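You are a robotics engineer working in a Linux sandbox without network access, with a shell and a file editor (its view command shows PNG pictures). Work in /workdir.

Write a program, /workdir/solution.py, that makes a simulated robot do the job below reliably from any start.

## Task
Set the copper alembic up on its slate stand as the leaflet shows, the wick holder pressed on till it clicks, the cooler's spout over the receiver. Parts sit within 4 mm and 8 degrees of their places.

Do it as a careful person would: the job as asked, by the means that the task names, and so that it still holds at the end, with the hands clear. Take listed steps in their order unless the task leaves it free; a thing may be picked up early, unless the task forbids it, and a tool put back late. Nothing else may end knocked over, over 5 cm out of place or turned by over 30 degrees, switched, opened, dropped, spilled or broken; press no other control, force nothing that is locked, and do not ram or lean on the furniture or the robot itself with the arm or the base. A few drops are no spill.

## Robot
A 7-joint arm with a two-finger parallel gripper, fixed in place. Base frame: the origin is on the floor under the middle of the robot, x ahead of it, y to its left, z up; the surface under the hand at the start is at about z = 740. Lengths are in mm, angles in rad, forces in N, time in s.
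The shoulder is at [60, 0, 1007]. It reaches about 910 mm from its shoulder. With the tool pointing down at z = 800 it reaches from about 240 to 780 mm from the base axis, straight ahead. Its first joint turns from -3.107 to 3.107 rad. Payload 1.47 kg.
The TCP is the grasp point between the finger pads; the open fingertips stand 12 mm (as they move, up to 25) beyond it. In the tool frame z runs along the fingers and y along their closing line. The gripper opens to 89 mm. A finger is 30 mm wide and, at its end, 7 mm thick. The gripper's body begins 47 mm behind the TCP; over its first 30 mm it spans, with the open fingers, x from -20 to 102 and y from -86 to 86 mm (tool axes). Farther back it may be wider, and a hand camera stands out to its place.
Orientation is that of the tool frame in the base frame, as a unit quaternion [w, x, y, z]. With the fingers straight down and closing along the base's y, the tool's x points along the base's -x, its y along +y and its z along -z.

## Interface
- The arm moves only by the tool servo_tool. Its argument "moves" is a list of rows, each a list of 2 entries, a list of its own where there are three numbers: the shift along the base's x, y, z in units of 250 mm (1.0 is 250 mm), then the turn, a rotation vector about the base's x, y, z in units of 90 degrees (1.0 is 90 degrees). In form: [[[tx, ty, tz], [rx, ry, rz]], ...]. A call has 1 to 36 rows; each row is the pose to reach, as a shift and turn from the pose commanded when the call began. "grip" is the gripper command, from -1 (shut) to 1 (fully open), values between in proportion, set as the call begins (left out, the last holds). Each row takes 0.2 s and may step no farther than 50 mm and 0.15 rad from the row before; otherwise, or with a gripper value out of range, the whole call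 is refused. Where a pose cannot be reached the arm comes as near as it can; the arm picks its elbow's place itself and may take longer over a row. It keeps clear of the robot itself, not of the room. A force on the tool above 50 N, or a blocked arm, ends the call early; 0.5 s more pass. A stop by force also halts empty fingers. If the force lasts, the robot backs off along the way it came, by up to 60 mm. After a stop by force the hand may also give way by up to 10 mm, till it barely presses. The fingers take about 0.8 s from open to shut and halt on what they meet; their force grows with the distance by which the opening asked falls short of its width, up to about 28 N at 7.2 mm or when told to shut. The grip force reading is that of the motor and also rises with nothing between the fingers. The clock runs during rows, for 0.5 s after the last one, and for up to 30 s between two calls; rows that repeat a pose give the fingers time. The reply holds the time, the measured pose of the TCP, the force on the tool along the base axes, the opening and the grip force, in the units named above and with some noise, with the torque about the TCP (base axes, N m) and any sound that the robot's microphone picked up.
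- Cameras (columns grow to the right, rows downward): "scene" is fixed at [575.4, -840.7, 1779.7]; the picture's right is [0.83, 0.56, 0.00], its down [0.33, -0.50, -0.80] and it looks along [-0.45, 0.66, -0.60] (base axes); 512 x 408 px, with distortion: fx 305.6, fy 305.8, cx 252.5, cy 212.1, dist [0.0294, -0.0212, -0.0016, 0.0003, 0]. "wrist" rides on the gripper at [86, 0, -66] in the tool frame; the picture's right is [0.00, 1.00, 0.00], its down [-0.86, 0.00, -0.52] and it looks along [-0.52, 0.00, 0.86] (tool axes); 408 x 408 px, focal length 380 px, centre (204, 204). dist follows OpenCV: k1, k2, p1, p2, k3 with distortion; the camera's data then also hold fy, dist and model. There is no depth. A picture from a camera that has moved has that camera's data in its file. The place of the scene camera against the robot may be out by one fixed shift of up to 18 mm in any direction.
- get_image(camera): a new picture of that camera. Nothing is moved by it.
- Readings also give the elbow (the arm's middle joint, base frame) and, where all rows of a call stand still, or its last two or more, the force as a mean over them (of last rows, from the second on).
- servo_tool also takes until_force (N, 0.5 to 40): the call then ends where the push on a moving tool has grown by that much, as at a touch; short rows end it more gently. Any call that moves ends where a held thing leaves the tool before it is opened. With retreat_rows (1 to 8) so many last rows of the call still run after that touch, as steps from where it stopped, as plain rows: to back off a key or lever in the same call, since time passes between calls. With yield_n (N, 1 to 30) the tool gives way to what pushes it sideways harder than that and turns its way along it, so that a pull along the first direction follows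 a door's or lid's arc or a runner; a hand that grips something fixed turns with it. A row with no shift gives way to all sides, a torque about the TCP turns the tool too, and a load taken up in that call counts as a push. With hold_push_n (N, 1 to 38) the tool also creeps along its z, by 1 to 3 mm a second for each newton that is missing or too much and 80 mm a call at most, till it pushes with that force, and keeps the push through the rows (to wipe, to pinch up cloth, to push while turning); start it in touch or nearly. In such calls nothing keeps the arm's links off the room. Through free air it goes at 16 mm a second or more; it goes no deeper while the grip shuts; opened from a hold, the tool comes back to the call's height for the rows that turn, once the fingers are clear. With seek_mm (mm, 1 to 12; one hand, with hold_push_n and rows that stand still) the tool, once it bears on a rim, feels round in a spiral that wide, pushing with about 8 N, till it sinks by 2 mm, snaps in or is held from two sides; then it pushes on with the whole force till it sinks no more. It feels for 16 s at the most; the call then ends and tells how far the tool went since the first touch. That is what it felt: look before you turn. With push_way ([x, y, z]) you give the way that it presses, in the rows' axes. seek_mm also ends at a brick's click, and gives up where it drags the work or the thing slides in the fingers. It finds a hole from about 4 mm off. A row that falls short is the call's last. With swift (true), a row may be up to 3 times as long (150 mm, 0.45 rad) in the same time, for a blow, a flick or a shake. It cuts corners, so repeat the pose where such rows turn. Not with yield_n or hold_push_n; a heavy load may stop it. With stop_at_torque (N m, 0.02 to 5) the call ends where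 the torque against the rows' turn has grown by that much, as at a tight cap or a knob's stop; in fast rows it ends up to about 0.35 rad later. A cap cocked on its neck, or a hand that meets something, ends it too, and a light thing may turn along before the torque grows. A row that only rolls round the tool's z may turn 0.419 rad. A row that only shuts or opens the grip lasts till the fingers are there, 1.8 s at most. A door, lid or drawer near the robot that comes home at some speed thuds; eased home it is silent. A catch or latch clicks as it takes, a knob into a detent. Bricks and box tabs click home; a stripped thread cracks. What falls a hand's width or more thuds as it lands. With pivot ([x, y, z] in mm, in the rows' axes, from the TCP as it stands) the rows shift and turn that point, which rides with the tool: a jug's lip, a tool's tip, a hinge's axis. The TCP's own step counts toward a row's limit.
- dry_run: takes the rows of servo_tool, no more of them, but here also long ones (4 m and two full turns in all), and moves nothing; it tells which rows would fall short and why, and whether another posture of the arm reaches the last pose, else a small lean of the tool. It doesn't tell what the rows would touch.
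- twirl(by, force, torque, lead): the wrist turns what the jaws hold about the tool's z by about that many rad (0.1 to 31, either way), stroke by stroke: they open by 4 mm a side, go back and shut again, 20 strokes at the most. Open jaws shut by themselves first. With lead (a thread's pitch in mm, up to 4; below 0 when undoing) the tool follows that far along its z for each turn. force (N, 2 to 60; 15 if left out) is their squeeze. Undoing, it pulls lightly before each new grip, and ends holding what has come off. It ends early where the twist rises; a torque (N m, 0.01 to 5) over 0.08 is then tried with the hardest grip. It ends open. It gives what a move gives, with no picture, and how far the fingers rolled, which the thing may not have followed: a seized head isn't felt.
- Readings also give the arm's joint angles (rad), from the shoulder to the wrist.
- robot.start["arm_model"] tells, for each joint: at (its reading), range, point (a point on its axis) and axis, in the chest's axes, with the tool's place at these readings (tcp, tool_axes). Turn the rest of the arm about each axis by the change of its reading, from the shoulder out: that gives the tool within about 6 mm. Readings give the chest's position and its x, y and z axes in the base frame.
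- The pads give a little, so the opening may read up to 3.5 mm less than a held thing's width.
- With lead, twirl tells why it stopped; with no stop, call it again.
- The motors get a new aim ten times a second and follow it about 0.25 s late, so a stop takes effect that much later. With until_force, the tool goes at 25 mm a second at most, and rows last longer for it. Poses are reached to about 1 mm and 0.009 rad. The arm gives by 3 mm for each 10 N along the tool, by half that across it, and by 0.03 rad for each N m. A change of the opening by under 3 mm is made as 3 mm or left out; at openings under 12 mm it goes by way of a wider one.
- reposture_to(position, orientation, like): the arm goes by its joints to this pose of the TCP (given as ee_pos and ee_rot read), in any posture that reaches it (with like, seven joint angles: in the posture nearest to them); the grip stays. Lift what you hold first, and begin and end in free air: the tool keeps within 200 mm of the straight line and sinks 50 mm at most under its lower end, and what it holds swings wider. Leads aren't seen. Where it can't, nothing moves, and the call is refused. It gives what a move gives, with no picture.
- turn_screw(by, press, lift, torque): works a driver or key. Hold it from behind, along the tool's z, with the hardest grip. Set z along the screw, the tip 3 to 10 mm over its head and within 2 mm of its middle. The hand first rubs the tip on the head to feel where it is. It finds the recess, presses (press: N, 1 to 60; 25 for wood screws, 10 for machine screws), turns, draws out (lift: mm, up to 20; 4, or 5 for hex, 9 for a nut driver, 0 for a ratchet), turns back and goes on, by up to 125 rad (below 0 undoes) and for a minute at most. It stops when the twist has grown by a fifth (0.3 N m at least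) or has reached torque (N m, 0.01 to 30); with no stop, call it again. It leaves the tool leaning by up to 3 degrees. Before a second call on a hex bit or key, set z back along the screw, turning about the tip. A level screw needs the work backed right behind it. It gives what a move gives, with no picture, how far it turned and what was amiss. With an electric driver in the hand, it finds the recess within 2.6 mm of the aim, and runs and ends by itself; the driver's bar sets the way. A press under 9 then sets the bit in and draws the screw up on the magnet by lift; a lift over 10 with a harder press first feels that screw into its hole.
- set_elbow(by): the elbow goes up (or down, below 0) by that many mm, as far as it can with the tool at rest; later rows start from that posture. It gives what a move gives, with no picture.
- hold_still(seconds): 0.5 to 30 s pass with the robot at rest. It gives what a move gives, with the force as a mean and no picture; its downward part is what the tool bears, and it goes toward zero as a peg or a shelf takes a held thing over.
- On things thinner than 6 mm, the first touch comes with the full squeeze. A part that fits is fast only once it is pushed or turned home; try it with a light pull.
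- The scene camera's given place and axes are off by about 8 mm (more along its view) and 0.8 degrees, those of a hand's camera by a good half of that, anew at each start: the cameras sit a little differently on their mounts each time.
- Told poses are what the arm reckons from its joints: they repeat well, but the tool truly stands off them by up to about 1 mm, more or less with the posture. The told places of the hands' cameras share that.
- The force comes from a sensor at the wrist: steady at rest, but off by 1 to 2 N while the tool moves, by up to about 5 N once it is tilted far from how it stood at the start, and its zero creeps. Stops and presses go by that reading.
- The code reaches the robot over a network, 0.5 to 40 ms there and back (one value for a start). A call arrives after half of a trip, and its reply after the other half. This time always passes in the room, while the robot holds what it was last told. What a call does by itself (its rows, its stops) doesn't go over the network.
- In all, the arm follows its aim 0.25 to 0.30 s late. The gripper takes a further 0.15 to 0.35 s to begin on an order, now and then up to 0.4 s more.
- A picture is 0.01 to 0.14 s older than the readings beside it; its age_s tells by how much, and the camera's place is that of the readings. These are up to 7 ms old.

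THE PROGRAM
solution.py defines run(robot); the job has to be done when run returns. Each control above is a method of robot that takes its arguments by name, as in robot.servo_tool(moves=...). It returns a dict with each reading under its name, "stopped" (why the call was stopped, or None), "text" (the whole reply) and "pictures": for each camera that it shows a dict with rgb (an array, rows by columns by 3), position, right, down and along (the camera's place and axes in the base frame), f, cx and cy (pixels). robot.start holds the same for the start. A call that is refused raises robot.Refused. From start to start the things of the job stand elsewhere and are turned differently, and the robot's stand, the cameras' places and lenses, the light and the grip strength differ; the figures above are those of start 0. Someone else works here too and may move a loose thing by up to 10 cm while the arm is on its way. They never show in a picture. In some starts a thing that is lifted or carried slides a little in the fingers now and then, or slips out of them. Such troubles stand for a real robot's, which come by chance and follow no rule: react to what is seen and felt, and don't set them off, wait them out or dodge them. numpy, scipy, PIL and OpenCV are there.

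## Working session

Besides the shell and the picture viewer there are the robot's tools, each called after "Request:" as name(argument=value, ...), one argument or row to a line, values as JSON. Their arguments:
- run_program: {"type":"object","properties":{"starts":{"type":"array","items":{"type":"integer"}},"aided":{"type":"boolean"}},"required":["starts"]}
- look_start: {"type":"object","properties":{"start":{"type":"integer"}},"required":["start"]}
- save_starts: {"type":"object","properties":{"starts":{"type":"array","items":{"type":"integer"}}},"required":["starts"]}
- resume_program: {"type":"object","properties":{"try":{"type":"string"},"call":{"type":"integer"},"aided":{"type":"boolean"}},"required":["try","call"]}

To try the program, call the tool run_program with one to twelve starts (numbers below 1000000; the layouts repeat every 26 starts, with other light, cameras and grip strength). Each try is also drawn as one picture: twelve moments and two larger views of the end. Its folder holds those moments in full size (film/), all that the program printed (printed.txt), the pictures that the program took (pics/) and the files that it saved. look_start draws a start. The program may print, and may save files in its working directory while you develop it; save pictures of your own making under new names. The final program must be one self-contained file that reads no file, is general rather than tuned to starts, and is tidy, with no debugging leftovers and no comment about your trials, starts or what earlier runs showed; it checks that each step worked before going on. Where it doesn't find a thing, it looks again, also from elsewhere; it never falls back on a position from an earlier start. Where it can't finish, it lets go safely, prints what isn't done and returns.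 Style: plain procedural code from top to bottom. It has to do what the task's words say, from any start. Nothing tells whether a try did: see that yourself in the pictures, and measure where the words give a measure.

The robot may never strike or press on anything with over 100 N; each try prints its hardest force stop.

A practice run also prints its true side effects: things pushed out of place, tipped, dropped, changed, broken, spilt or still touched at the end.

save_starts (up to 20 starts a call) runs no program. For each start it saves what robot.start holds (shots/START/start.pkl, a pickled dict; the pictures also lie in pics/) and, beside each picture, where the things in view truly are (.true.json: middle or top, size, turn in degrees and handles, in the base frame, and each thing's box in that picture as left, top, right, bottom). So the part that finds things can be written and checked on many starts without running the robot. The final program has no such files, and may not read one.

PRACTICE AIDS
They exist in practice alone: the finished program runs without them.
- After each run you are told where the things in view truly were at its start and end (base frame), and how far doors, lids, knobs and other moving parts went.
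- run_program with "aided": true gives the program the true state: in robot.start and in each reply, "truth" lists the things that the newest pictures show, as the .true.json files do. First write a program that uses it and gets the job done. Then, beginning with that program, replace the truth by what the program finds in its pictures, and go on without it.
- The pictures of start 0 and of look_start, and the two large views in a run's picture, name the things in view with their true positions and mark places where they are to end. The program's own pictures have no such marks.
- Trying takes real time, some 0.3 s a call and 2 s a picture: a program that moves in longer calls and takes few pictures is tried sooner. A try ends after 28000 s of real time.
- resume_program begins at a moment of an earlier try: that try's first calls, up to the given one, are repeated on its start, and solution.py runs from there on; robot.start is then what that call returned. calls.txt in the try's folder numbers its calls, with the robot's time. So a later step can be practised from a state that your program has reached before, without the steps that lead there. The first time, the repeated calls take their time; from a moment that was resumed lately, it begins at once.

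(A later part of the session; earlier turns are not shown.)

```bash
cd /workdir; sed -n 420,900p solution.py
```

```text
    channels = cv2.GaussianBlur(rgb @ mix.T, (0, 0), 0.7)
    level = cv2.GaussianBlur(channels[..., 0], (0, 0), 4)[..., None] + 0.08
    view = SimpleNamespace(rgb=rgb, f=picture["f"], middle=np.array([picture["cx"], picture["cy"]]) - 0.5,
                           across=cv2.Scharr(channels, -1, 1, 0) / (32 * level),
                           downward=cv2.Scharr(channels, -1, 0, 1) / (32 * level),
                           tool=tool, opening=job.opening)
    view.open = open_pixels(view)
    return view


def camera_of(view):
    return view.tool @ job.mount @ job.mount_error


def project(view, points):
    """Pixel places and depths of points."""
    camera = camera_of(view)
    local = (points - camera[:3, 3]) @ camera[:3, :3]
    depth = np.maximum(local[..., 2], 1)
    return view.middle + view.f * local[..., :2] / depth[..., None], depth


def sample(image, pixels):
    flat = pixels.reshape(-1, 2).astype(np.float32)
    padded = np.resize(flat, (len(flat) // 512 + 1, 512, 2)) if len(flat) else np.zeros((1, 1, 2), np.float32)
    values = cv2.remap(image, padded, None, cv2.INTER_LINEAR)
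    return values.reshape((-1,) + image.shape[2:])[:len(flat)].reshape(pixels.shape[:-1] + image.shape[2:])


def open_pixels(view):
    """1 where the picture shows the room, 0 on the fingers and along its border."""
    mask = np.zeros(view.rgb.shape[:2], np.uint8)
    mask[3:-3, 3:-3] = 1
    tip, half = fingertip(view.opening), view.opening / 2
    for side in (-1, 1):
        for thick, ahead, behind in ((8, 1, 14), (15, -11, 60)):
            corners = np.stack(combinations([-17, 17], side * np.array([half - 1.2, half + thick]),
                                            [tip + ahead, tip - behind]), 1)
            pixels = project(view, carry(view.tool, corners))[0]
            cv2.fillConvexPoly(mask, cv2.convexHull(np.rint(pixels).astype(np.int32)), 0)
    return mask


def edge_strength(across, downward, nx, ny):
    """From 0 to 1, how clearly the colour gradients show an edge with the normal (nx, ny)."""
    crossing, lengthwise = across * nx + downward * ny, across * ny - downward * nx
    crossing, lengthwise = (np.sqrt(np.einsum("...c,...c->...", g, g)) for g in (crossing, lengthwise))
    strength = np.maximum(crossing - 0.7 * lengthwise, 0)
    return strength / (strength + 0.06)


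def edge_evidence(thing, T, view, others, reach, most=260):
    """For the model's edge points in a view: the edge strength along each point's normal, in half
    pixels up to reach either way, and how many pixels a shift of each point moves its edge."""
    camera = camera_of(view)
    eye = camera[:3, 3]
    points, planes = visible_edges(thing, carry(np.linalg.inv(T), eye))
    every = np.linspace(0, len(points) - 1, min(most, len(points))).astype(int)
    points, planes = carry(T, points[every]), planes[every] @ T[:3, :3].T
    pixels, depth = project(view, points)
    keep = sample(view.open, pixels) > 0
    for other, at in others:
        back = np.linalg.inv(at)
        keep[keep] = ~is_hidden(other, carry(back, points[keep] + 0.7 * planes[keep]), carry(back, eye))
    points, planes, pixels, depth = points[keep], planes[keep], pixels[keep], depth[keep]
    flat = planes @ camera[:3, :2]
    normals = unit(flat)
    probes = pixels[:, None] + np.arange(-2 * reach, 2 * reach + 1)[:, None] / 2 * normals[:, None]
    nx, ny = (normals[:, None, k, None].astype(np.float32) for k in (0, 1))
    strength = edge_strength(sample(view.across, probes), sample(view.downward, probes), nx, ny)
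    gain = planes * (view.f / depth / np.linalg.norm(flat, axis=1))[:, None]
    return SimpleNamespace(points=points, gain=gain, strength=strength, pixels=pixels, normals=normals)


def rigid_gain(evidence, pivot):
    """Pixels by which each edge moves for a small shift and turn about the pivot."""
    return np.c_[evidence.gain, np.cross(evidence.points - pivot, evidence.gain)]


def nearest_peaks(strength, spread):
    """Offset in pixels and strength of the likeliest edge along each normal."""
    middle = strength.shape[1] // 2
    before, here, after = strength[:, :-2], strength[:, 1:-1], strength[:, 2:]
    offsets = (np.arange(1, 2 * middle) - middle) / 2
    merit = here * ((here >= before) & (here > after)) * np.exp(-0.5 * (offsets / spread) ** 2)
    rows, best = np.arange(len(here)), merit.argmax(1)
    a, b, c = before[rows, best], here[rows, best], after[rows, best]
    return offsets[best] + np.clip((c - a) / (2 * np.maximum(2 * b - a - c, 1e-6)), -0.5, 0.5) / 2, merit[rows, best]


def best_guess(strength, gain, spread, start):
    """The step, within about spread of start, that lays the edges on the strongest gradients."""
    random = np.random.default_rng(0)
    middle = strength.shape[1] // 2
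    rows = np.arange(len(strength))[:, None] * strength.shape[1]
    mean, covariance = start, np.diag(spread ** 2)
    for blur in (4.0, 3.0, 2.0, 1.5, 1.0, 0.7):
        soft = cv2.GaussianBlur(strength, (0, 0), sigmaX=blur, sigmaY=0.01)
        soft -= soft.mean(1, keepdims=True)
        soft[:, [0, -1]] = 0
        steps = random.multivariate_normal(mean, covariance, 300, method="eigh")
        steps[0] = mean
        columns = np.clip(2 * gain @ steps.T + middle + 0.5, 0, 2 * middle).astype(int)
        merit = soft.ravel()[rows + columns].mean(0) - 0.002 * (((steps - start) / spread) ** 2).sum(1)
        elite = steps[np.argsort(-merit)[:25]]
        mean, covariance = elite[:8].mean(0), 1.2 * np.cov(elite.T) + np.diag((0.04 * spread) ** 2)
    return mean


def least_squares(strength, gain, spread, start, width):
    """The step that best lays the edges on their nearest peaks, held loosely to start."""
    offsets, merit = nearest_peaks(strength, width)
    step = np.zeros(len(spread))
    for _ in range(4):
        weights = merit / (1 + ((offsets - gain @ step) / (0.45 * width)) ** 2) ** 2 * 0.5
        step = np.linalg.solve(gain.T @ (gain * weights[:, None]) + np.diag(spread ** -2.0),
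                               gain.T @ (weights * offsets) + start / spread ** 2)
    return step


def edge_support(strength):
    """How much stronger the gradient is on the model's edges than beside them."""
    middle = strength.shape[1] // 2
    if len(strength) < 15:
        return 0.0
    return float((strength[:, middle - 1:middle + 2].max(1) - 0.6 * strength.mean(1)).mean())


def fit(thing, T, views, spread, others=(), axes=None, about=None, rounds=(10, 6, -2, -1.5, -1.2)):
    """Fits a model's pose to the edges in the views. The pose may change by about spread (three
    shifts, three turns, along the given axes and about the given point of the model). A round is a search
    so many pixels wide or, when negative, a fine adjustment. Returns the pose and its edge support."""
    about = thing.middle if about is None else about
    start, spread = T, np.maximum(np.array(spread, float), 1e-5)
    basis = np.kron(np.eye(2), np.eye(3) if axes is None else axes)
    for k, width in enumerate(rounds):
        pivot = carry(T, about)
        evidence = [edge_evidence(thing, T, view, others, max(width, 4), 140 if width > 0 else 320) for view in views]
        strength = np.concatenate([e.strength for e in evidence])
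        if len(strength) < 15:
            return T, 0.0
        gain = np.concatenate([rigid_gain(e, pivot) for e in evidence]) @ basis
        if width > 0:
            step = best_guess(strength, gain, spread * (1 if k == 0 else 0.5), np.zeros(6))
        else:
            home = np.r_[carry(start, about) - pivot, turn_between(T, start)] @ basis
            step = least_squares(strength, gain, spread, home, -width)
        T = nudged(T, basis @ step, pivot)
    return T, edge_support(np.concatenate([edge_evidence(thing, T, view, others, 4).strength for view in views]))


def calibrate(sightings, rounds):
    """Fits the camera's seat on the hand together with the poses of things that stood still, each given as
    (model, pose, views, spread). Returns their poses."""
    poses = [T for _, T, _, _ in sightings]
    spread = np.maximum(np.concatenate([[4, 4, 9, 0.008, 0.008, 0.008]] + [s[3] for s in sightings]), 1e-4)
    for k, width in enumerate(rounds):
        strength, gain, home = [], [], np.zeros(len(spread))
        for n, (thing, start, views, _) in enumerate(sightings):
            pivot, own = carry(poses[n], thing.middle), slice(6 * n + 6, 6 * n + 12)
            home[own] = np.r_[carry(start, thing.middle) - pivot, turn_between(poses[n], start)]
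            for view in views:
                evidence = edge_evidence(thing, poses[n], view, (), max(width, 4), 150 if width > 0 else 500)
                camera = camera_of(view)
                rows = np.zeros((len(evidence.points), len(spread)))
                rows[:, :6] = -rigid_gain(evidence, camera[:3, 3]) @ np.kron(np.eye(2), camera[:3, :3])
                rows[:, own] = rigid_gain(evidence, pivot)
                strength.append(evidence.strength)
                gain.append(rows)
        strength, gain = np.concatenate(strength), np.concatenate(gain)
        if width > 0:
            step = best_guess(strength, gain, spread * 0.7 ** k, 0 * home)
        else:
            home[:6] = -np.r_[job.mount_error[:3, 3], turn_between(np.eye(4), job.mount_error)]
            step = least_squares(strength, gain, spread, home, -width)
        job.mount_error = job.mount_error @ pose(step[:3], step[3:6])
        poses = [nudged(T, step[6 * n + 6:6 * n + 12], carry(T, sightings[n][0].middle)) for n, T in enumerate(poses)]
    return poses


# ---------------------------------------------------------------- finding things

def others_than(*names):
    """The things, as (model, pose), whose places are known."""
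    return [(THINGS[name], T) for name, T in job.poses.items() if name not in names]


def hiders(name):
    """The known things that may stand between the camera and the named one."""
    return others_than(name, "board", "leaflet")


def soft_step(value, width):
    return np.clip(value / width, -1, 1)


def colour_maps(view):
    """For each of COLOURS, from -1 to 1, how much each pixel looks like it; the slate counts as grey."""
    rgb = cv2.GaussianBlur(view.rgb, (0, 0), 0.6)
    level = np.log(rgb / job.slate_colour + 0.12)
    red, yellow, light = level[..., 0] - level[..., 1], level[..., 1] - level[..., 2], level.mean(2)
    coppery = red - 0.45 * yellow
    busy = cv2.GaussianBlur(np.sqrt((view.across ** 2 + view.downward ** 2).sum(2)), (0, 0), 2)
    busy = cv2.morphologyEx(busy - np.median(busy), cv2.MORPH_CLOSE, np.ones((13, 13), np.uint8))
    busy = cv2.morphologyEx(busy, cv2.MORPH_OPEN, np.ones((9, 9), np.uint8))
    glare = np.where(rgb[..., 1] > 0.92, 0, -1)
    maps = [np.maximum(glare, np.minimum(soft_step(coppery - 0.12, 0.06), soft_step(red - 0.27, 0.06))),
            np.maximum(glare, np.minimum(soft_step(0.2 - coppery, 0.06), soft_step(yellow - 0.5, 0.08))),
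            soft_step(-yellow - 0.03, 0.17).clip(-0.4),
            soft_step(busy - 0.045, 0.03).clip(-0.5) / 2,
            np.minimum(soft_step(-0.4 - light, 0.15), soft_step(0.4 - red, 0.06)).clip(-0.4)]
    return (np.stack(maps, -1) * view.open[..., None]).astype(np.float16)


def edge_maps(view):
    """For eight directions of the edge normal: how much stronger such an edge is near each pixel than around it."""
    maps = []
    for turn in np.arange(8) * np.pi / 8:
        strength = edge_strength(view.across, view.downward, float(np.cos(turn)), float(np.sin(turn))) * view.open
        maps.append(cv2.GaussianBlur(strength, (0, 0), 1.3) - 0.7 * cv2.GaussianBlur(strength, (0, 0), 6))
    return np.stack(maps, -1).astype(np.float16)


def fill_hull(mask, view, points):
    pixels, depth = project(view, points.reshape(-1, 3))
    if depth.min() > 20:
        cv2.fillConvexPoly(mask, cv2.convexHull(np.rint(pixels).astype(np.int32)), 1)


def blank_out(views, things):
    """Takes the pixels that the things explain out of the views' colour maps. The slate is faintly bluish itself;
    what is strongly so, on it or in its rings, is a part."""
    for view in views:
        covered, rings, slate = np.zeros((3,) + view.open.shape, np.uint8)
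        for thing, T in things:
            pixel, depth = project(view, carry(T, thing.middle))
            if np.abs(pixel - view.middle).max() > 260 + 1.5 * view.f * thing.size / depth or thing is BOARD:
                continue
            for shape in thing.pieces:
                if shape.kind == "slab":
                    corners = carry(T, np.stack(combinations(*zip(shape.low - 2, shape.high + 2)), 1))
                    fill_hull(slate if thing is STAND else covered, view, corners)
                    continue
                for row in range(0, len(shape.skin) - 1, 3):
                    fill_hull(rings if thing is STAND else covered, view, carry(T, shape.skin[row:row + 4]))
        covered, rings = (cv2.dilate(mask, np.ones((3, 3), np.uint8)) > 0 for mask in (covered, rings))
        bluish = view.colours[..., COLOURS.index("bluish")]
        strongly = (bluish >= 0.95) & ~covered
        view.colours[covered | rings] = 0
        bluish[(slate > 0) & (bluish > 0)] = 0
        bluish[strongly] = 1


def looked_up(maps, view, points, channels):
    pixels = np.clip(project(view, points)[0] + 0.5, 0, len(maps) - 1).astype(int)
    return maps[pixels[..., 1], pixels[..., 0], channels].astype(np.float32)


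def colour_match(thing, poses, views, every=1):
    """For each pose: the area over which the thing's colours are seen where it would show them, less the
    area where they are not, as a share of its usual area."""
    used = np.flatnonzero(thing.colours >= 0)[::every]
    colours = thing.colours[used]
    weights = thing.areas[used] * np.where(colours == thing.colour, 1, 2)
    dots = carry(poses, thing.dots[used])
    area, looks = np.zeros((2, len(poses)))
    for view in views:
        toward = unit(camera_of(view)[:3, 3] - carry(poses, thing.middle))
        facing = np.maximum(np.einsum("hi,hij->hj", toward, poses[:, :3, :3]) @ thing.normals[used].T, 0) * weights
        values = looked_up(view.colours, view, dots, colours)
        area += (facing * values).sum(1)
        looks += 0.3 + 0.7 * (values != 0).mean(1)
    return 4 * area / (looks * weights.sum())


@functools.cache
def outline_table(name):
    """A round part's edge points and their normals, as seen from 31 angles off its axis."""
    thing = model(*(shape for shape in PARTS[name].pieces if shape.kind == "turned"))
    table = []
    for angle in np.linspace(0.02, np.pi - 0.02, 31):
        edges = np.hstack(visible_edges(thing, thing.middle + 330 * np.array([np.sin(angle), 0, np.cos(angle)])))
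        table.append(edges[np.linspace(0, len(edges) - 1, 70).astype(int)])
    return np.array(table)


def edge_match(name, poses, views):
    """For each pose: how well a round part's edges lie on edges of the views."""
    total = np.zeros(len(poses))
    for view in views:
        camera = camera_of(view)
        toward = np.einsum("hi,hij->hj", unit(camera[:3, 3] - carry(poses, PARTS[name].middle)), poses[:, :3, :3])
        edges = outline_table(name)[np.rint(np.arccos(toward[:, 2]) * 30 / np.pi).astype(int)]
        facing = poses @ pose(turn=np.arctan2(toward[:, 1], toward[:, 0])[:, None] * UP)
        normals = edges[..., 3:] @ (np.swapaxes(facing[:, :3, :3], 1, 2) @ camera[:3, :2])
        ways = np.rint(np.arctan2(normals[..., 1], normals[..., 0]) * 8 / np.pi).astype(int) % 8
        total += looked_up(view.edges, view, carry(facing, edges[..., :3]), ways).mean(1)
    return total / len(views)


def outline_contrast(thing, poses, views, margin):
    """For each pose: how much paler the pictures are just inside the top outline of a slab than just outside."""
    shape = thing.pieces[0]
    top = np.flatnonzero((shape.crease[:, 2] == shape.high[2]) & (shape.crease[:, 1] < 150))
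    top = top[::len(top) // 28]
    outward = margin * unit(shape.crease_normal[top] * [1, 1, 0])
    inner, outer = carry(poses, shape.crease[top] - outward), carry(poses, shape.crease[top] + outward)
    total, count = np.zeros((2, len(poses)))
    for view in views:
        light = np.log(cv2.GaussianBlur(view.rgb, (0, 0), 1) + 0.03) @ np.array([1, -1, 1], np.float32)
        light = cv2.morphologyEx(light, cv2.MORPH_CLOSE, np.ones((5, 5), np.uint8))
        light[view.open == 0] = np.nan
        step = looked_up(light[..., None], view, inner, 0) - looked_up(light[..., None], view, outer, 0)
        total += np.nansum(step.clip(-0.25, 0.25), 1) / 0.25
        count += np.isfinite(step).sum(1)
    return total / (count + 6 * np.sqrt(len(views)))


def find_slab(thing, poses, views, shade):
    """Of the poses and their neighbours, the one where a slab stands out most, darker (shade -1) or
    lighter (1) than what is round it; and how clearly it does, up to 1."""
    rough = shade * np.concatenate([outline_contrast(thing, some, views, 14)
                                    for some in np.array_split(poses, 1 + len(poses) // 5000)])
    found = []
    for _ in range(8):
        best = poses[rough.argmax()]
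        rough[np.linalg.norm(poses[:, :3, 3] - best[:3, 3], axis=1) < 25] = -1
        for reach, margin in ((14, 8), (8, 4)):
            x, y, turn = combinations(*[np.linspace(-reach, reach, 9)] * 3)
            near = pose(best[:3, 3] + np.c_[x, y, 0 * x], turn[:, None] / thing.size * UP) @ shifted(best, -best[:3, 3])
            contrast = shade * outline_contrast(thing, near, views, margin)
            best = near[contrast.argmax()]
        found.append((best, contrast.max()))
    return max(found, key=lambda slab: slab[1])


def ground_under(points):
    """Height of the table, the board, the slate or its rings under the points."""
    height = np.full(points.shape[:-1], job.table)
    for name in ("board", "stand"):
        local, shape = carry(np.linalg.inv(job.poses[name]), points)[..., :2], THINGS[name].pieces[0]
        height[((local > shape.low[:2]) & (local < shape.high[:2])).all(-1)] = job.poses[name][2, 3] + shape.high[2]
    on_slate = height > job.poses["stand"][2, 3] + 1
    for shape in STAND.pieces[1:4]:
        radius, (outer, top) = np.linalg.norm(local[on_slate] - shape.at[:2], axis=-1), shape.corners.max(0)
        height[on_slate] += (top - SLATE) * ((radius > shape.corners[0, 0]) & (radius < outer))
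    return height


def resting_poses(thing, guesses):
    """Poses on the ground from rows of: x and y of the middle, lift, and two components of the lean."""
    poses = pose(guesses[:, :3] * [1, 1, 0], np.c_[guesses[:, 3:], 0 * guesses[:, 0]]) @ pose(-thing.middle)
    dots = carry(poses, thing.dots[:260:3])
    return shifted(poses, ((ground_under(dots) - dots[..., 2]).max(1) + guesses[:, 2])[:, None] * UP)


def views_of(point, views, margin, most):
    """The nearest views that show the point well inside their open pixels, slanted ones first."""
    ranked = []
    for view in views:
        pixels, depth = project(view, point + margin * np.r_[np.eye(3), -np.eye(3)])
        share = sample(view.open, pixels).mean()
        steep = angle_between(camera_of(view)[:3, 3] - point, UP) < 0.3
        if share > 0.6 and depth.min() > 30:
            ranked.append((depth.mean() / share ** 2 * (1 + 0.4 * steep), len(ranked), view))
    return [view for _, _, view in sorted(ranked)[:most]]


def colour_spots(colour, views, centre, reach):
    """Places on the table, within reach of the centre, where the views agree on a patch of the colour."""
    x, y = np.meshgrid(np.arange(-540, 541, 5.0), np.arange(-225, 341, 5.0))
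    ground = carry(job.poses["board"], np.c_[x.ravel(), y.ravel(), 0 * x.ravel()])
    ground[:, 2] = ground_under(ground)
    votes, seen = np.zeros((2, 2, len(ground)))
    for view in views:
        maps = view.colours.astype(np.float32)
        found = cv2.medianBlur(maps[..., COLOURS.index(colour)].clip(0), 3)
        found = cv2.dilate(found, np.ones((11, 11), np.uint8)) if colour == "bluish" else found
        found = np.sqrt(cv2.GaussianBlur(found, (0, 0), 6))
        clear = cv2.GaussianBlur(np.abs(maps).max(2), (0, 0), 6)
        for k, height in enumerate((12, 28)):
            pixels = project(view, ground + height * UP)[0]
            votes[k] += sample(found, pixels)
            seen[k] += sample(clear, pixels)
    share = (votes / (seen + 1)).max(0).reshape(x.shape)
    share = cv2.GaussianBlur(share, (0, 0), 2) - cv2.GaussianBlur(share, (0, 0), 12)
    peaks = np.flatnonzero((share == ndimage.maximum_filter(share, 9)) & (share > 0.04))
    peaks = peaks[np.linalg.norm((ground[peaks] - centre)[:, :2], axis=1) < reach]
    peaks = peaks[distance_to(ground[peaks] + 20 * UP, others_than()) > 3]
    return ground[peaks[np.argsort(-share.ravel()[peaks])][:8]]


def likely_poses(name, spot, views):
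    """Up to four differently turned resting poses near the spot that match the views best."""
    thing = PARTS[name]
    leans = [(0, 0)] + [(lean, heading) for lean, count in ((26, 7), (58, 10), (90, 14), (118, 10))
                        for heading in np.arange(count) * 360 / count]
    leans = leaning(*np.radians(leans).T)[:, :2]
    i, x, y = combinations(np.arange(len(leans)), *[np.linspace(-1, 1, 5) * min(0.6 * thing.size, 20)] * 2)
    guesses = np.c_[spot[0] + x, spot[1] + y, 0 * x, leans[i]].reshape(len(leans), -1, 5)
    match = colour_match(thing, resting_poses(thing, guesses.reshape(-1, 5)), views, 3).reshape(len(leans), -1)
    if match.max() < 0.06:
        return []
    guesses, match = guesses[np.arange(len(leans)), match.argmax(1)], match.max(1)
    guesses, random = guesses[np.r_[0, 0, 1 + np.argsort(-match[1:])]], np.random.default_rng(0)
    for scale, kept in ((1.2, 30), (1.0, 24), (0.7, 14), (0.5, 10), (0.35, 8), (0.2, 8)):
        guesses = guesses[:kept]
        tries = guesses[:, None] + random.normal(size=(kept, 36, 5)) * [4.5, 4.5, 1, 0.15, 0.15] * scale
        tries[:, 0], tries[:2, :, 3:] = guesses, 0
        poses = resting_poses(thing, tries.reshape(-1, 5))
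        match = edge_match(name, poses, views) + 0.2 * colour_match(thing, poses, views, 3).clip(max=0.9)
        match = match.reshape(kept, -1) - 0.001 * tries[..., 2] ** 2 - (np.hypot(tries[..., 3], tries[..., 4]) > 2.4)
        order = np.r_[0, 1, 2 + np.argsort(-match[2:].max(1))]
        guesses, match = tries[order, match.argmax(1)[order]], match.max(1)[order]
    match[:2] *= 1.2
    chosen = []
    for T in resting_poses(thing, guesses[np.argsort(-match)][:(match > 0.7 * match.max()).sum()]):
        if all(angle_between(T[:3, 2], other[:3, 2]) > 0.15 for other in chosen):
            chosen.append(T)
    return chosen[:4]


def judge(name, T, views, spread, **options):
    """Fits a part's pose from T; returns it with its merit, which is about 1 where the part truly is."""
    thing = THINGS[name]
    T, support = fit(thing, T, views, spread, hiders(name), **options)
    return T, 2 * support + 0.25 * min(colour_match(thing, T[None], views)[0], 0.9)


def with_spout_found(T, views):
    """The cooler's pose turned about its axis to where the pictures show the spout's colour."""
    poses = T @ spins(120)
    return poses[colour_match(SPOUT, poses, views).argmax()]


def spout_support(T, views):
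    """How well both sides of the spout lie on edges of the views, with the cooler at the pose."""
    others = [(PARTS["cooler"], T), *hiders("cooler")]
    evidence = [edge_evidence(SPOUT, T, view, others, 4) for view in views]
    strength = np.concatenate([e.strength for e in evidence])
    left = np.concatenate([e.gain for e in evidence]) @ T[:3, 1] > 0
    crest = strength[:, 7:10].max(1) - 0.5 * strength.mean(1)
    return min(crest[side].sum() / (side.sum() + 4) for side in (left, ~left))


def with_spout_trued(T, views):
    """The cooler's pose turned by a few degrees to where the spout's edges are, and whether they are clearly
    seen. A fit of the whole cooler may take one side of the thin spout for the other."""
    poses = T @ pose(turn=np.radians(np.arange(-14, 14.1, 0.7))[:, None] * UP)
    support = np.array([spout_support(tried, views) for tried in poses])
    return (poses[support.argmax()], True) if support.max() > 0.24 else (T, False)


def has_room(name, T):
    """Whether a part can be at the pose without reaching into a known thing; the pipe's ends may, and any part
    may lie in the stand's rings."""
    dots = PARTS[name].pieces[0].centres if name == "pipe" else PARTS[name].dots
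    things = [(RINGLESS_STAND, job.poses["stand"]), *others_than(name, "stand")]
    return (distance_to(carry(T, dots), things) < -4).mean() < 0.04


def offer(name, T, views):
    """(merit, name, pose) for a loose part near the pose T; one that stands upright is the likelier."""
    upright = tilt_of(T) < 0.5
    lean = 0 if upright else 0.08
    spread = [2, 2, 2, 0.03, 0.02, 0.02] if name == "pipe" else [2.5, 2.5, 2, lean, lean, 0.1 * (name == "cooler")]
    T, merit = judge(name, T, views, spread, axes=T[:3, :3], rounds=(7, -2, -1.5, -1.2))
    return merit + 0.05 * upright, name, T


def offers_at(spot, names, views):
    """(merit, name, pose) for those of the parts that may be at the spot."""
    views = views_of(spot + 20 * UP, views, 28, 4)
    offers = []
    for name in names if len(views) > 1 else ():
        for T in likely_poses(name, spot, views):
            offers.append(offer(name, with_spout_found(T, views) if name == "cooler" else T, views))
    return offers


def paint(views):
```

```bash
cd /workdir; sed -n 900,1330p solution.py
```

```text
def paint(views):
    """Works out the views' colour and edge maps, less what the known things explain."""
    for view in views:
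        view.colours, view.edges = colour_maps(view), edge_maps(view)
    blank_out(views, others_than())


def pipe_offers(views):
    """(merit, name, pose) for the pipe however it lies. Its slanted stretch is laid between two points at
    which the views agree on copper, and the pipe is rolled about that stretch."""
    thing, centres = PARTS["pipe"], PARTS["pipe"].pieces[0].centres[::4]
    corner, count = job.poses["board"] @ pose([-540, -225, -8]), np.array([217, 114, 66])
    share = np.zeros(count, np.float32)
    layer = carry(corner, 5.0 * np.stack(combinations(range(count[0]), range(count[1]), [0]), 1))
    for level in range(count[2]):
        votes = np.array([looked_up(view.colours, view, layer + 5 * level * UP, COLOURS.index("copper"))
                          for view in views])
        share[..., level] = (votes.sum(0) / ((votes != 0).sum(0) + 1.5)).reshape(count[:2])
    points = 5.0 * np.argwhere(share > 0.45)
    points = np.random.default_rng(0).permutation(points[distance_to(carry(corner, points), others_than()) > 0])[:300]
    i, j = np.nonzero(np.abs(np.linalg.norm(points[:, None] - points, axis=2) - PIPE_SLANT_LENGTH) < 3)
    ways = points[j] - points[i]
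    laid = pose(points[i], leaning(angle_between(ways, UP), np.arctan2(ways[:, 1], ways[:, 0])))
    poses = (laid[:, None] @ (spins(36) @ np.linalg.inv(PIPE_SLANT))).reshape(-1, 4, 4)
    match = np.zeros(len(poses))
    for centre in centres:
        match += ndimage.map_coordinates(share, carry(poses, centre).T / 5, order=1, cval=-1)
    poses, offers = corner @ poses[np.argsort(-match)[:2000]], []
    for _ in range(14):
        near = views_of(carry(poses[0], thing.middle), views, 40, 4) if len(poses) else []
        if len(near) > 1:
            T = fit(thing, poses[0], near, [6, 6, 6, 0.1, 0.1, 0.1], hiders("pipe"), rounds=(20, 10, 6, -2))[0]
            offers.append(offer("pipe", T, near))
        traced = carry(poses, centres)
        poses = poses[np.abs(traced - traced[:1]).max((1, 2)) > 7]
    return offers


def accept(offers, enough, views):
    """Notes the poses of the best offers that have enough merit and don't clash."""
    for merit, name, T in sorted(offers, key=lambda found: -found[0]):
        if merit >= enough and name not in job.poses and has_room(name, T):
            job.poses[name] = T
            blank_out(views, [(PARTS[name], T)])


def find_parts(names, views, centre, reach):
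    """Searches the views for the named parts around a centre and notes the poses of those it finds."""
    for name in names:
        job.poses.pop(name, None)
    paint(views)
    if "pipe" in names:
        accept([offer("pipe", job.poses["posts"] @ PIPE_ON_BOARD, views)], LIKELY, views)
    tried, offers = [], []
    for enough in (0.85, 0.75, LIKELY):
        for colour, group in LOOKALIKES[:4 if enough > 0.8 else 5]:
            wanted = [name for name in group if name in names and name not in job.poses]
            for spot in colour_spots(colour, views, centre, reach) if wanted else ():
                new = [n for n in wanted if all(m != n or np.linalg.norm(spot - old) > 8 for m, old in tried)]
                tried += [(name, spot) for name in new]
                offers += offers_at(spot, new, views)
            accept(offers, enough, views)
    if "pipe" in names and "pipe" not in job.poses:
        accept(pipe_offers(views), LIKELY, views)


# ---------------------------------------------------------------- arm and hand geometry

def arm_frames(q):
    """Tool pose, joint axes and joint points for each row of joint angles."""
    arm = job.arm
    R = np.tile(job.chest[:3, :3], (len(q), 1, 1))
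    t = np.tile(job.chest[:3, 3], (len(q), 1))
    axes, points = np.zeros((2, len(q), 7, 3))
    for j in range(7):
        K = np.cross(np.eye(3), arm.axis[j])
        angle = (q[:, j] - arm.at[j])[:, None, None]
        axes[:, j], points[:, j] = R @ arm.axis[j], R @ arm.point[j] + t
        R = R @ (np.eye(3) + np.sin(angle) * K + (1 - np.cos(angle)) * (K @ K))
        t = points[:, j] - R @ arm.point[j]
    T = np.tile(np.eye(4), (len(q), 1, 1))
    T[:, :3, :3], T[:, :3, 3] = R @ arm.tool_axes.T, R @ arm.tcp + t
    return T, axes, points


def solve_arm(tools, near=None):
    """Joint angles for tool poses, elbow up or close to near, and whether each pose is reached."""
    goal, along = tools[:, :3, 3], tools[:, :3, 2]
    low, high = job.arm.range.T + [[0.1], [-0.1]]
    low[3] = STRAIGHT_ELBOW
    if near is None:
        wrist = goal - 200 * along - job.shoulder
        q = np.tile([0, 0.1, 0, 1.9, 0, 1.1, 0], (len(tools), 1))
        q[:, 0] = np.arctan2(wrist[:, 1], wrist[:, 0])
    else:
        q = np.broadcast_to(near, (len(tools), 7)).copy()
    rounds = 24 if near is None else 10
    for k in range(rounds):
        T, axes, points = arm_frames(q)
        z = T[:, :3, 2]
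        error = np.c_[(goal - T[:, :3, 3]) / 300, np.cross(z, along)]
        swing = axes - (axes * z[:, None]).sum(2, keepdims=True) * z[:, None]
        J = np.concatenate([np.cross(axes, T[:, None, :3, 3] - points) / 300, swing], 2)
        Jt = J.transpose(0, 2, 1)
        pull = -q * [0, 0, 0.4, 0, 0.1, 0, 0] * (near is None and k < rounds - 6)
        rest = error[..., None] - Jt @ pull[..., None]
        step = pull + (J @ np.linalg.solve(Jt @ J + 1e-3 * np.eye(6), rest))[..., 0]
        step *= np.minimum(1, 0.4 / (np.abs(step).max(1, keepdims=True) + 1e-9))
        q[:, :6] = np.clip(q + step, low, high)[:, :6]
    T = arm_frames(q)[0]
    x = tools[:, :3, 0]
    q[:, 6] += np.arctan2((x * T[:, :3, 1]).sum(1), (x * T[:, :3, 0]).sum(1))
    miss = np.linalg.norm(goal - T[:, :3, 3], axis=1) + 200 * angle_between(T[:, :3, 2], along)
    reached = (miss < 1.5) & (np.abs(q[:, 6]) < high[6] - 0.1)
    q[:, 6] = np.clip(q[:, 6], low[6], high[6])
    return q, reached


def fingertip(opening):
    """How far the fingertips stand beyond the TCP; the fingers swing on 55 mm links."""
    return np.sqrt(55.0 ** 2 - (opening / 2 - 8.9) ** 2) - 30


def hand_balls(opening):
    """Balls (x, y, z, radius) in the tool frame that fill the fingers, and the rest of the hand."""
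    tip, half = fingertip(opening), opening / 2
    fingers = [(x, half + 3.5, tip - back, 3.5) for x in (-12, -6, 0, 6, 12) for back in (3.5, 9, 16, 24, 32)]
    fingers += [(x, half + out, tip, 0) for x in (-15, 0, 15) for out in (0, 7)]
    fingers += [(x, half, tip - back, 0) for x in (-15, 15) for back in (7, 14, 22)]
    fingers += [(x, half + 7.5, tip - back, 7) for x in (-8, 0, 8) for back in (18, 28, 38)]
    links = [(half + 15, 52), (half + 24, 64), (min(half + 41, 75), 77), (min(half + 31, 60), 90), (half / 2 + 10, 64)]
    fingers += [(x, y, tip - back, 10) for x in (-6, 6) for y, back in links]
    fingers += [(x, -y, z, r) for x, y, z, r in fingers]
    body = [(x, y, -58, 11) for x in (-11, 11) for y in (-40, -20, 0, 20, 40)]
    body += [(0, y, z, r) for z, r, wide in ((-85, 30, 20), (-115, 36, 12)) for y in (-wide, wide)]
    body += [(0, 0, z, r) for z, r in ((-145, 42), (-180, 42), (-215, 46), (-248, 46))]
    body += [(x, y, z, 13) for x, z in ((40, -60), (50, -75), (52, -88), (36, -98)) for y in (-14, 14)]
    body += [(-44, y, z, 11) for y in (-5, 5) for z in (-91, -108)]
    body += [(91, 0, -78, 20)]
    return np.array(fingers), np.array(body, float)


def distance_to(points, things, with_table=True):
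    """Distance from each point to the table or the nearest thing; beyond 60 mm it may be told too small."""
    flat = points.reshape(-1, 3)
    nearest = flat[:, 2] - job.table if with_table else np.full(len(flat), 500.0)
    for thing, T in things:
        local = (flat - T[:3, 3]) @ T[:3, :3]
        rough = np.sqrt(((local - thing.middle) ** 2).sum(1)) - thing.size
        near = np.flatnonzero(rough < nearest)
        far = rough[near] > 100
        nearest[near[far]] = rough[near[far]]
        near = near[~far]
        for shape in thing.pieces if len(near) else ():
            nearest[near] = np.minimum(nearest[near], gap_to(shape, local[near]))
    return nearest.reshape(points.shape[:-1])


def hand_room(tools, opening, obstacles, with_table=True, roughly=False):
    """Smallest gap between the hand and the obstacles; the hand's body keeps a margin of its own.
    Roughly, only the fingers' edges and the outermost balls count."""
    fingers, body = hand_balls(opening)
    balls = np.r_[fingers, body + [0, 0, 0, job.margin]]
    if roughly:
        edges = (balls[:, 3] == 0) & (balls[:, 2] > fingertip(opening) - 1)
        outermost = (balls[:, 3] > 20) | (np.abs(balls[:, 0]) > 30) | (np.abs(balls[:, 1]) > opening / 2 + 30)
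        balls = balls[edges | outermost]
    return (distance_to(carry(tools, balls[:, :3]), obstacles, with_table) - balls[:, 3]).min(-1)


def load_room(tools, obstacles):
    """Smallest gap between the hand, with what it holds, and the obstacles."""
    room = hand_room(tools, job.opening, obstacles)
    if job.held:
        room = np.minimum(room, distance_to(carry(tools @ job.in_hand, PARTS[job.held].dots[::2]), obstacles).min(1))
    return room


def arm_room(q, obstacles):
    """Smallest gap between the arm's links and the obstacles or the robot's mast, less a margin for the
    elbow's freedom."""
    _, axes, points = arm_frames(q)
    wrist, elbow = points[:, 4], points[:, 3]
    bend = wrist - 190 * axes[:, 4]
    links = [wrist, (2 * wrist + bend) / 3, (wrist + 2 * bend) / 3, bend, (bend + elbow) / 2, elbow,
             (elbow + job.shoulder) / 2, wrist + 30 * axes[:, 5], wrist - 30 * axes[:, 5]]
    links = np.stack(links, 1)
    to_mast = np.linalg.norm(links[..., :2] - MAST, axis=2) - [110, 105, 95, 85, 85, 85, 0, 0, 0]
    return np.minimum(distance_to(links, obstacles) - 65, to_mast).min(1)


def clear_of_robot(tools):
    """Whether the hand keeps away from the robot's own column and mast."""
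    points = carry(tools, [(0, 0, 0), (93, 0, -83), (0, 0, -120), (0, 0, -248)])[..., :2]
    to_column, to_mast = (np.linalg.norm(points - axis, axis=2).min(1) for axis in (job.shoulder[:2], MAST))
    return (to_column > 165) & (to_mast > 125)


# ---------------------------------------------------------------- moving

def take_readings(reply, aim=None):
    """Notes a reply's readings and the pose that the arm is now told to hold; raises Slipped if the part is gone."""
    w, x, y, z = reply["ee_rot"]
    job.tool = pose(reply["ee_pos"], Rotation.from_quat([x, y, z, w]).as_rotvec())
    job.aim = job.tool if aim is None or off_by(aim) > 12 else aim
    job.q = np.array(reply["joint angles"], float)
    job.opening = reply["opening"]
    job.force = np.array(reply["wrist_force"], float)
    heard = reply["text"].partition("heard:")[2].partition("\n")[0]
    job.clicked |= "snap" in heard or "click" in heard
    if job.held and (job.opening < job.grip_width - 6 or "left the tool" in reply["text"]):
        name, job.held = job.held, None
        job.poses[name] = job.tool @ job.in_hand
        raise Slipped(f"the {name} slipped out of the fingers")
    return reply


def servo(poses, **options):
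    """One call that leads the tool through the poses."""
    shifts = (poses[:, :3, 3] - job.aim[:3, 3]) / 250
    turns = turn_between(job.aim, poses) / (np.pi / 2)
    reply = job.robot.servo_tool(moves=[[s.tolist(), t.tolist()] for s, t in zip(shifts, turns)], **options)
    aim = poses[-1]
    if reply["stopped"]:
        corners = np.r_[job.aim[None], poses]
        line = np.concatenate([straight(a, b, 0.2) for a, b in zip(corners, corners[1:])])
        aim = line[np.linalg.norm(line[:, :3, 3] - reply["ee_pos"], axis=1).argmin()]
    return take_readings(reply, aim)


def straight(start, end, stride=40.0):
    """Poses along the straight way from start to end, one for each row."""
    shift, turn = end[:3, 3] - start[:3, 3], turn_between(start, end)
    count = int(np.clip(np.ceil(max(np.linalg.norm(shift) / stride, np.linalg.norm(turn) / 0.12)), 1, 34))
    share = np.arange(1, count + 1)[:, None] / count
    return pose(start[:3, 3] + share * shift, share * turn) @ shifted(start, -start[:3, 3])


def glide(goal, stride=40.0, **options):
    return servo(straight(job.aim, goal, stride), **options)


def bear_down(force, by_way_of=(), **options):
    """Pushes straight down for a few seconds, with so much more force than the free hand reads; the tool
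    meanwhile goes through the given poses and back."""
    push = float(np.clip(force + job.tare[2], 1, 38))
    rows = [*by_way_of] + [job.aim] * max(11 - len(by_way_of), 3)
    servo(np.stack(rows), hold_push_n=push, push_way=[0, 0, -1], **options)
    job.aim = shifted(job.tool, -GIVE * (job.force - job.tare))


def ease_off():
    """Takes the push off what the hand bears on. A stop at the least force leaves the arm slack where it stands;
    drawn back under load, it would drag the part sideways."""
    if job.force[2] > job.tare[2] + 3:
        glide(shifted(job.aim, -4 * UP), 0.5, until_force=0.5)
        job.aim = job.tool
    glide(shifted(job.aim, (job.tool[2, 3] - job.aim[2, 3]) * UP))


def off_by(goal):
    return np.linalg.norm(goal[:3, 3] - job.tool[:3, 3]) + 100 * np.linalg.norm(turn_between(job.tool, goal))


def set_opening(opening):
    servo(job.aim[None], grip=float(np.clip(2 * opening / FULL_OPENING - 1, -1, 1)))


def joint_path(corners):
    """Joint angles along straight joint moves through the corners, a row's length apart."""
    path = [corners[0][None]]
    for a, b in zip(corners, corners[1:]):
        T = arm_frames(np.linspace(a, b, 13))[0]
        shift = np.linalg.norm(np.diff(T[:, :3, 3], axis=0), axis=1).max()
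        turn = np.linalg.norm(turn_between(T[:-1], T[1:]), axis=1).max()
        count = int(np.ceil(12 * max(shift / 36, turn / 0.125, 1e-3)))
        path.append(np.linspace(a, b, count + 1)[1:])
    return np.concatenate(path)


def clearance_of(path, obstacles):
    """How near hand, load and arm come to things along a path; close to its ends only coming nearer counts."""
    path = np.r_[path, (path[1:] + path[:-1]) / 2]
    tools = arm_frames(path)[0]
    room = np.minimum(load_room(tools, obstacles), arm_room(path, obstacles) + 20)
    counts = np.ones(len(path), bool)
    for end in (0, len(path) // 2):
        counts &= room < room[end] - 2 + 0.15 * np.linalg.norm(tools[:, :3, 3] - tools[end, :3, 3], axis=1)
    return room[counts].min(initial=ROOMY) if clear_of_robot(tools).sum() >= len(path) - 2 else 0


def route(goal_q):
    """Corners of the shortest roomy one of some joint paths that rise, cross over and come down; or None."""
    obstacles = others_than()
    ends = np.stack([job.q, goal_q])
    tools = arm_frames(ends)[0]
    outward = unit((tools[:, :3, 3] - job.shoulder) * [1, 1, 0])
    routes = [list(ends)]
    for height in (0, 35, 70, 120, 180, 250, 330):
        rise = (tools[:, 2, 3].max() + height - tools[:, 2, 3])[:, None] * UP
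        begun = solve_arm(shifted(tools, np.minimum(rise / 2, 70)), ends)[0]
        above = solve_arm(shifted(tools, rise), begun)[0]
        routes += [[job.q, *above, goal_q], [job.q, begun[0], *above, begun[1], goal_q]]
        for inward in (90, 200):
            drawn_in = solve_arm(shifted(tools, rise - inward * outward), begun)[0]
            routes += [[job.q, *drawn_in, goal_q], [job.q, begun[0], *drawn_in, begun[1], goal_q],
                       [job.q, above[0], *drawn_in, above[1], goal_q]]
    paths = [joint_path(corners) for corners in routes]
    places = [arm_frames(path)[0][:, :3, 3] for path in paths]
    lengths = [np.linalg.norm(np.diff(p, axis=0), axis=1).sum() + p[:, 2].max() + 20 * len(corners)
               for p, corners in zip(places, routes)]
    best, least = None, np.inf
    for i in np.argsort(lengths):
        clearance = clearance_of(paths[i], obstacles) if lengths[i] < least else 0
        cost = lengths[i] + 240 * (ROOMY / clearance - 1) if clearance > 4 else np.inf
        if cost < least:
            best, least = routes[i], cost
    return best


def swing_to(goal, goal_q):
    """Moves by the joints to a pose, or along the same way by rows where that is refused."""
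    x, y, z, w = Rotation.from_matrix(goal[:3, :3]).as_quat().tolist()
    try:
        reply = job.robot.reposture_to(position=goal[:3, 3].tolist(), orientation=[w, x, y, z], like=goal_q.tolist())
        take_readings(reply, None if reply["stopped"] else goal)
    except job.robot.Refused:
        poses = arm_frames(joint_path([job.q, goal_q])[1:])[0]
        poses[-1] = goal
        for rows in np.array_split(poses, 1 + len(poses) // 16):
            reply = servo(np.r_[straight(job.aim, rows[0]), rows[1:]][:36])
            if reply["stopped"] or off_by(rows[-1]) > 8:
                return False
    return not reply["stopped"] and off_by(goal) < 8


def travel(goal, goal_q):
    """Goes to a tool pose through free air; tells whether it got there."""
    for _ in range(2):
        corners = route(goal_q)
        if corners is None:
            return False
        stops = [corners[0]]
        for corner in corners[1:]:
            change = np.abs(corner - stops[-1])
            if change.max() > 0.03:
                stops.extend(np.linspace(stops[-1], corner, 2 + int(change[:6].max() / 1.1))[1:])
        legs = [(arm_frames(q[None])[0][0], q) for q in stops[1:-1]] + [(goal, goal_q)]
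        if all(swing_to(*leg) for leg in legs):
            return True
    return False


# ---------------------------------------------------------------- looking

def take_view():
    return make_view(job.robot.get_image(camera="wrist")["pictures"]["wrist"])


def toward_robot(point):
    """The compass direction in which the robot stands, seen from the point."""
    return np.arctan2(*(job.shoulder - point)[1::-1])


def look_around(point, distance, slants, subject=None, toward=None):
    """Views of a point from different sides, one for each wished slant (degrees off the vertical), as far
    as the arm can take them. Only the subject may stand in the line of sight."""
    slant, heading, roll, scale = combinations(np.radians([10, 21, 32, 44, 56]), np.arange(12) * np.pi / 6,
                                               np.arange(8) * np.pi / 4, [1, 1.3, 1.7])
    cameras = (pose(point, leaning(slant, heading)) @ pose((scale * distance)[:, None] * UP)
               @ pose(turn=(heading + roll)[:, None] * UP) @ pose(turn=[np.pi, 0, 0]))
    tools = cameras @ np.linalg.inv(job.mount)
    lean = angle_between(tools[:, :3, 2], -UP)
    kept = np.flatnonzero((lean < 1.0) & clear_of_robot(tools))
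    q, reached = solve_arm(tools[kept])
    kept, q = kept[reached], q[reached]
    obstacles = others_than()
    room = np.minimum(hand_room(tools[kept], FULL_OPENING, obstacles), load_room(tools[kept], obstacles))
    free = (room > 25) & (arm_room(q, obstacles) > 10)
    kept, q = kept[free], q[free]
    sight = point + unit(cameras[kept, None, :3, 3] - point) * np.arange(25, 180, 8)[:, None]
    hidden = distance_to(sight, hiders(subject)).min(1, initial=99) < 8 if subject else 0
    cost = 2.5 * (scale[kept] - 1) + 0.6 * lean[kept] + 2.0 * hidden
    if toward is not None:
        cost += 0.5 * (1 - np.cos(heading[kept] - toward))
    views = []
    for wished in np.radians(slants):
        ranking = cost + 2.2 * np.abs(slant[kept] - wished) + 0.08 * np.abs(q - job.q).sum(1)
        for i in np.argsort(ranking)[:5]:
            if travel(tools[kept[i]], q[i]):
                if not job.held and job.opening < FULL_OPENING - 4:
                    set_opening(FULL_OPENING)
                views.append(take_view())
                apart = np.abs(np.angle(np.exp(1j * (heading[kept] - heading[kept[i]]))))
                cost += 2.2 * np.maximum(1 - apart / 1.9, 0) ** 1.5
                break
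    if not views:
        raise Trouble("the arm can't bring the camera to where it has to look")
    return views


def stand_seen_near(point):
    """Looks down on a point from the robot's side; returns the stand's pose if the picture shows it."""
    views = look_around(point, 560, [21], toward=toward_robot(point))
    x, y, heading = combinations(*[np.arange(-260, 261, 13)] * 2, np.radians(np.arange(0, 180, 7.5)))
    slate, contrast = find_slab(STAND, pose(point + np.c_[x, y, 0 * x], heading[:, None] * UP), views, -1)
    fits = [fit(STAND, T, views, [4, 4, 8, 0, 0, 0.02]) for T in slate @ spins(2)]
    stand, support = max(fits, key=lambda found: found[1])
    return stand if contrast > 0.4 and support > 0.29 else None


def sweep_for_stand():
    """Looks over the table, ever farther to both sides of the hand, until the stand is in view and is seen
    again in a picture aimed at it."""
    ahead = np.arctan2(*(job.tool[:3, 3] - job.shoulder)[1::-1])
    level = (TABLE_Z + BOARD_THICKNESS) * UP
    for distance, turn in zip(*combinations([560, 430, 690], [0, 0.5, -0.5, 1.0, -1.0, 1.5, -1.5])):
        way = np.array([np.cos(ahead + turn), np.sin(ahead + turn), 0])
        stand = stand_seen_near(job.shoulder * [1, 1, 0] + distance * way + level)
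        if stand is not None:
            stand = stand_seen_near(stand[:3, 3] * [1, 1, 0] + level)
        if stand is not None:
            return stand
    raise Trouble("the slate stand is nowhere to be seen")


def measure_stand(stand, views, rounds):
    """Fits the stand, the board and the camera's seat on the hand to the views."""
    views = [view for view in views if views_of(stand[:3, 3], [view], 20, 1)]
    stand, = calibrate([(STAND, stand, views, [5, 5, 6, 0, 0, 0.02])], rounds)
    for view in views:
```

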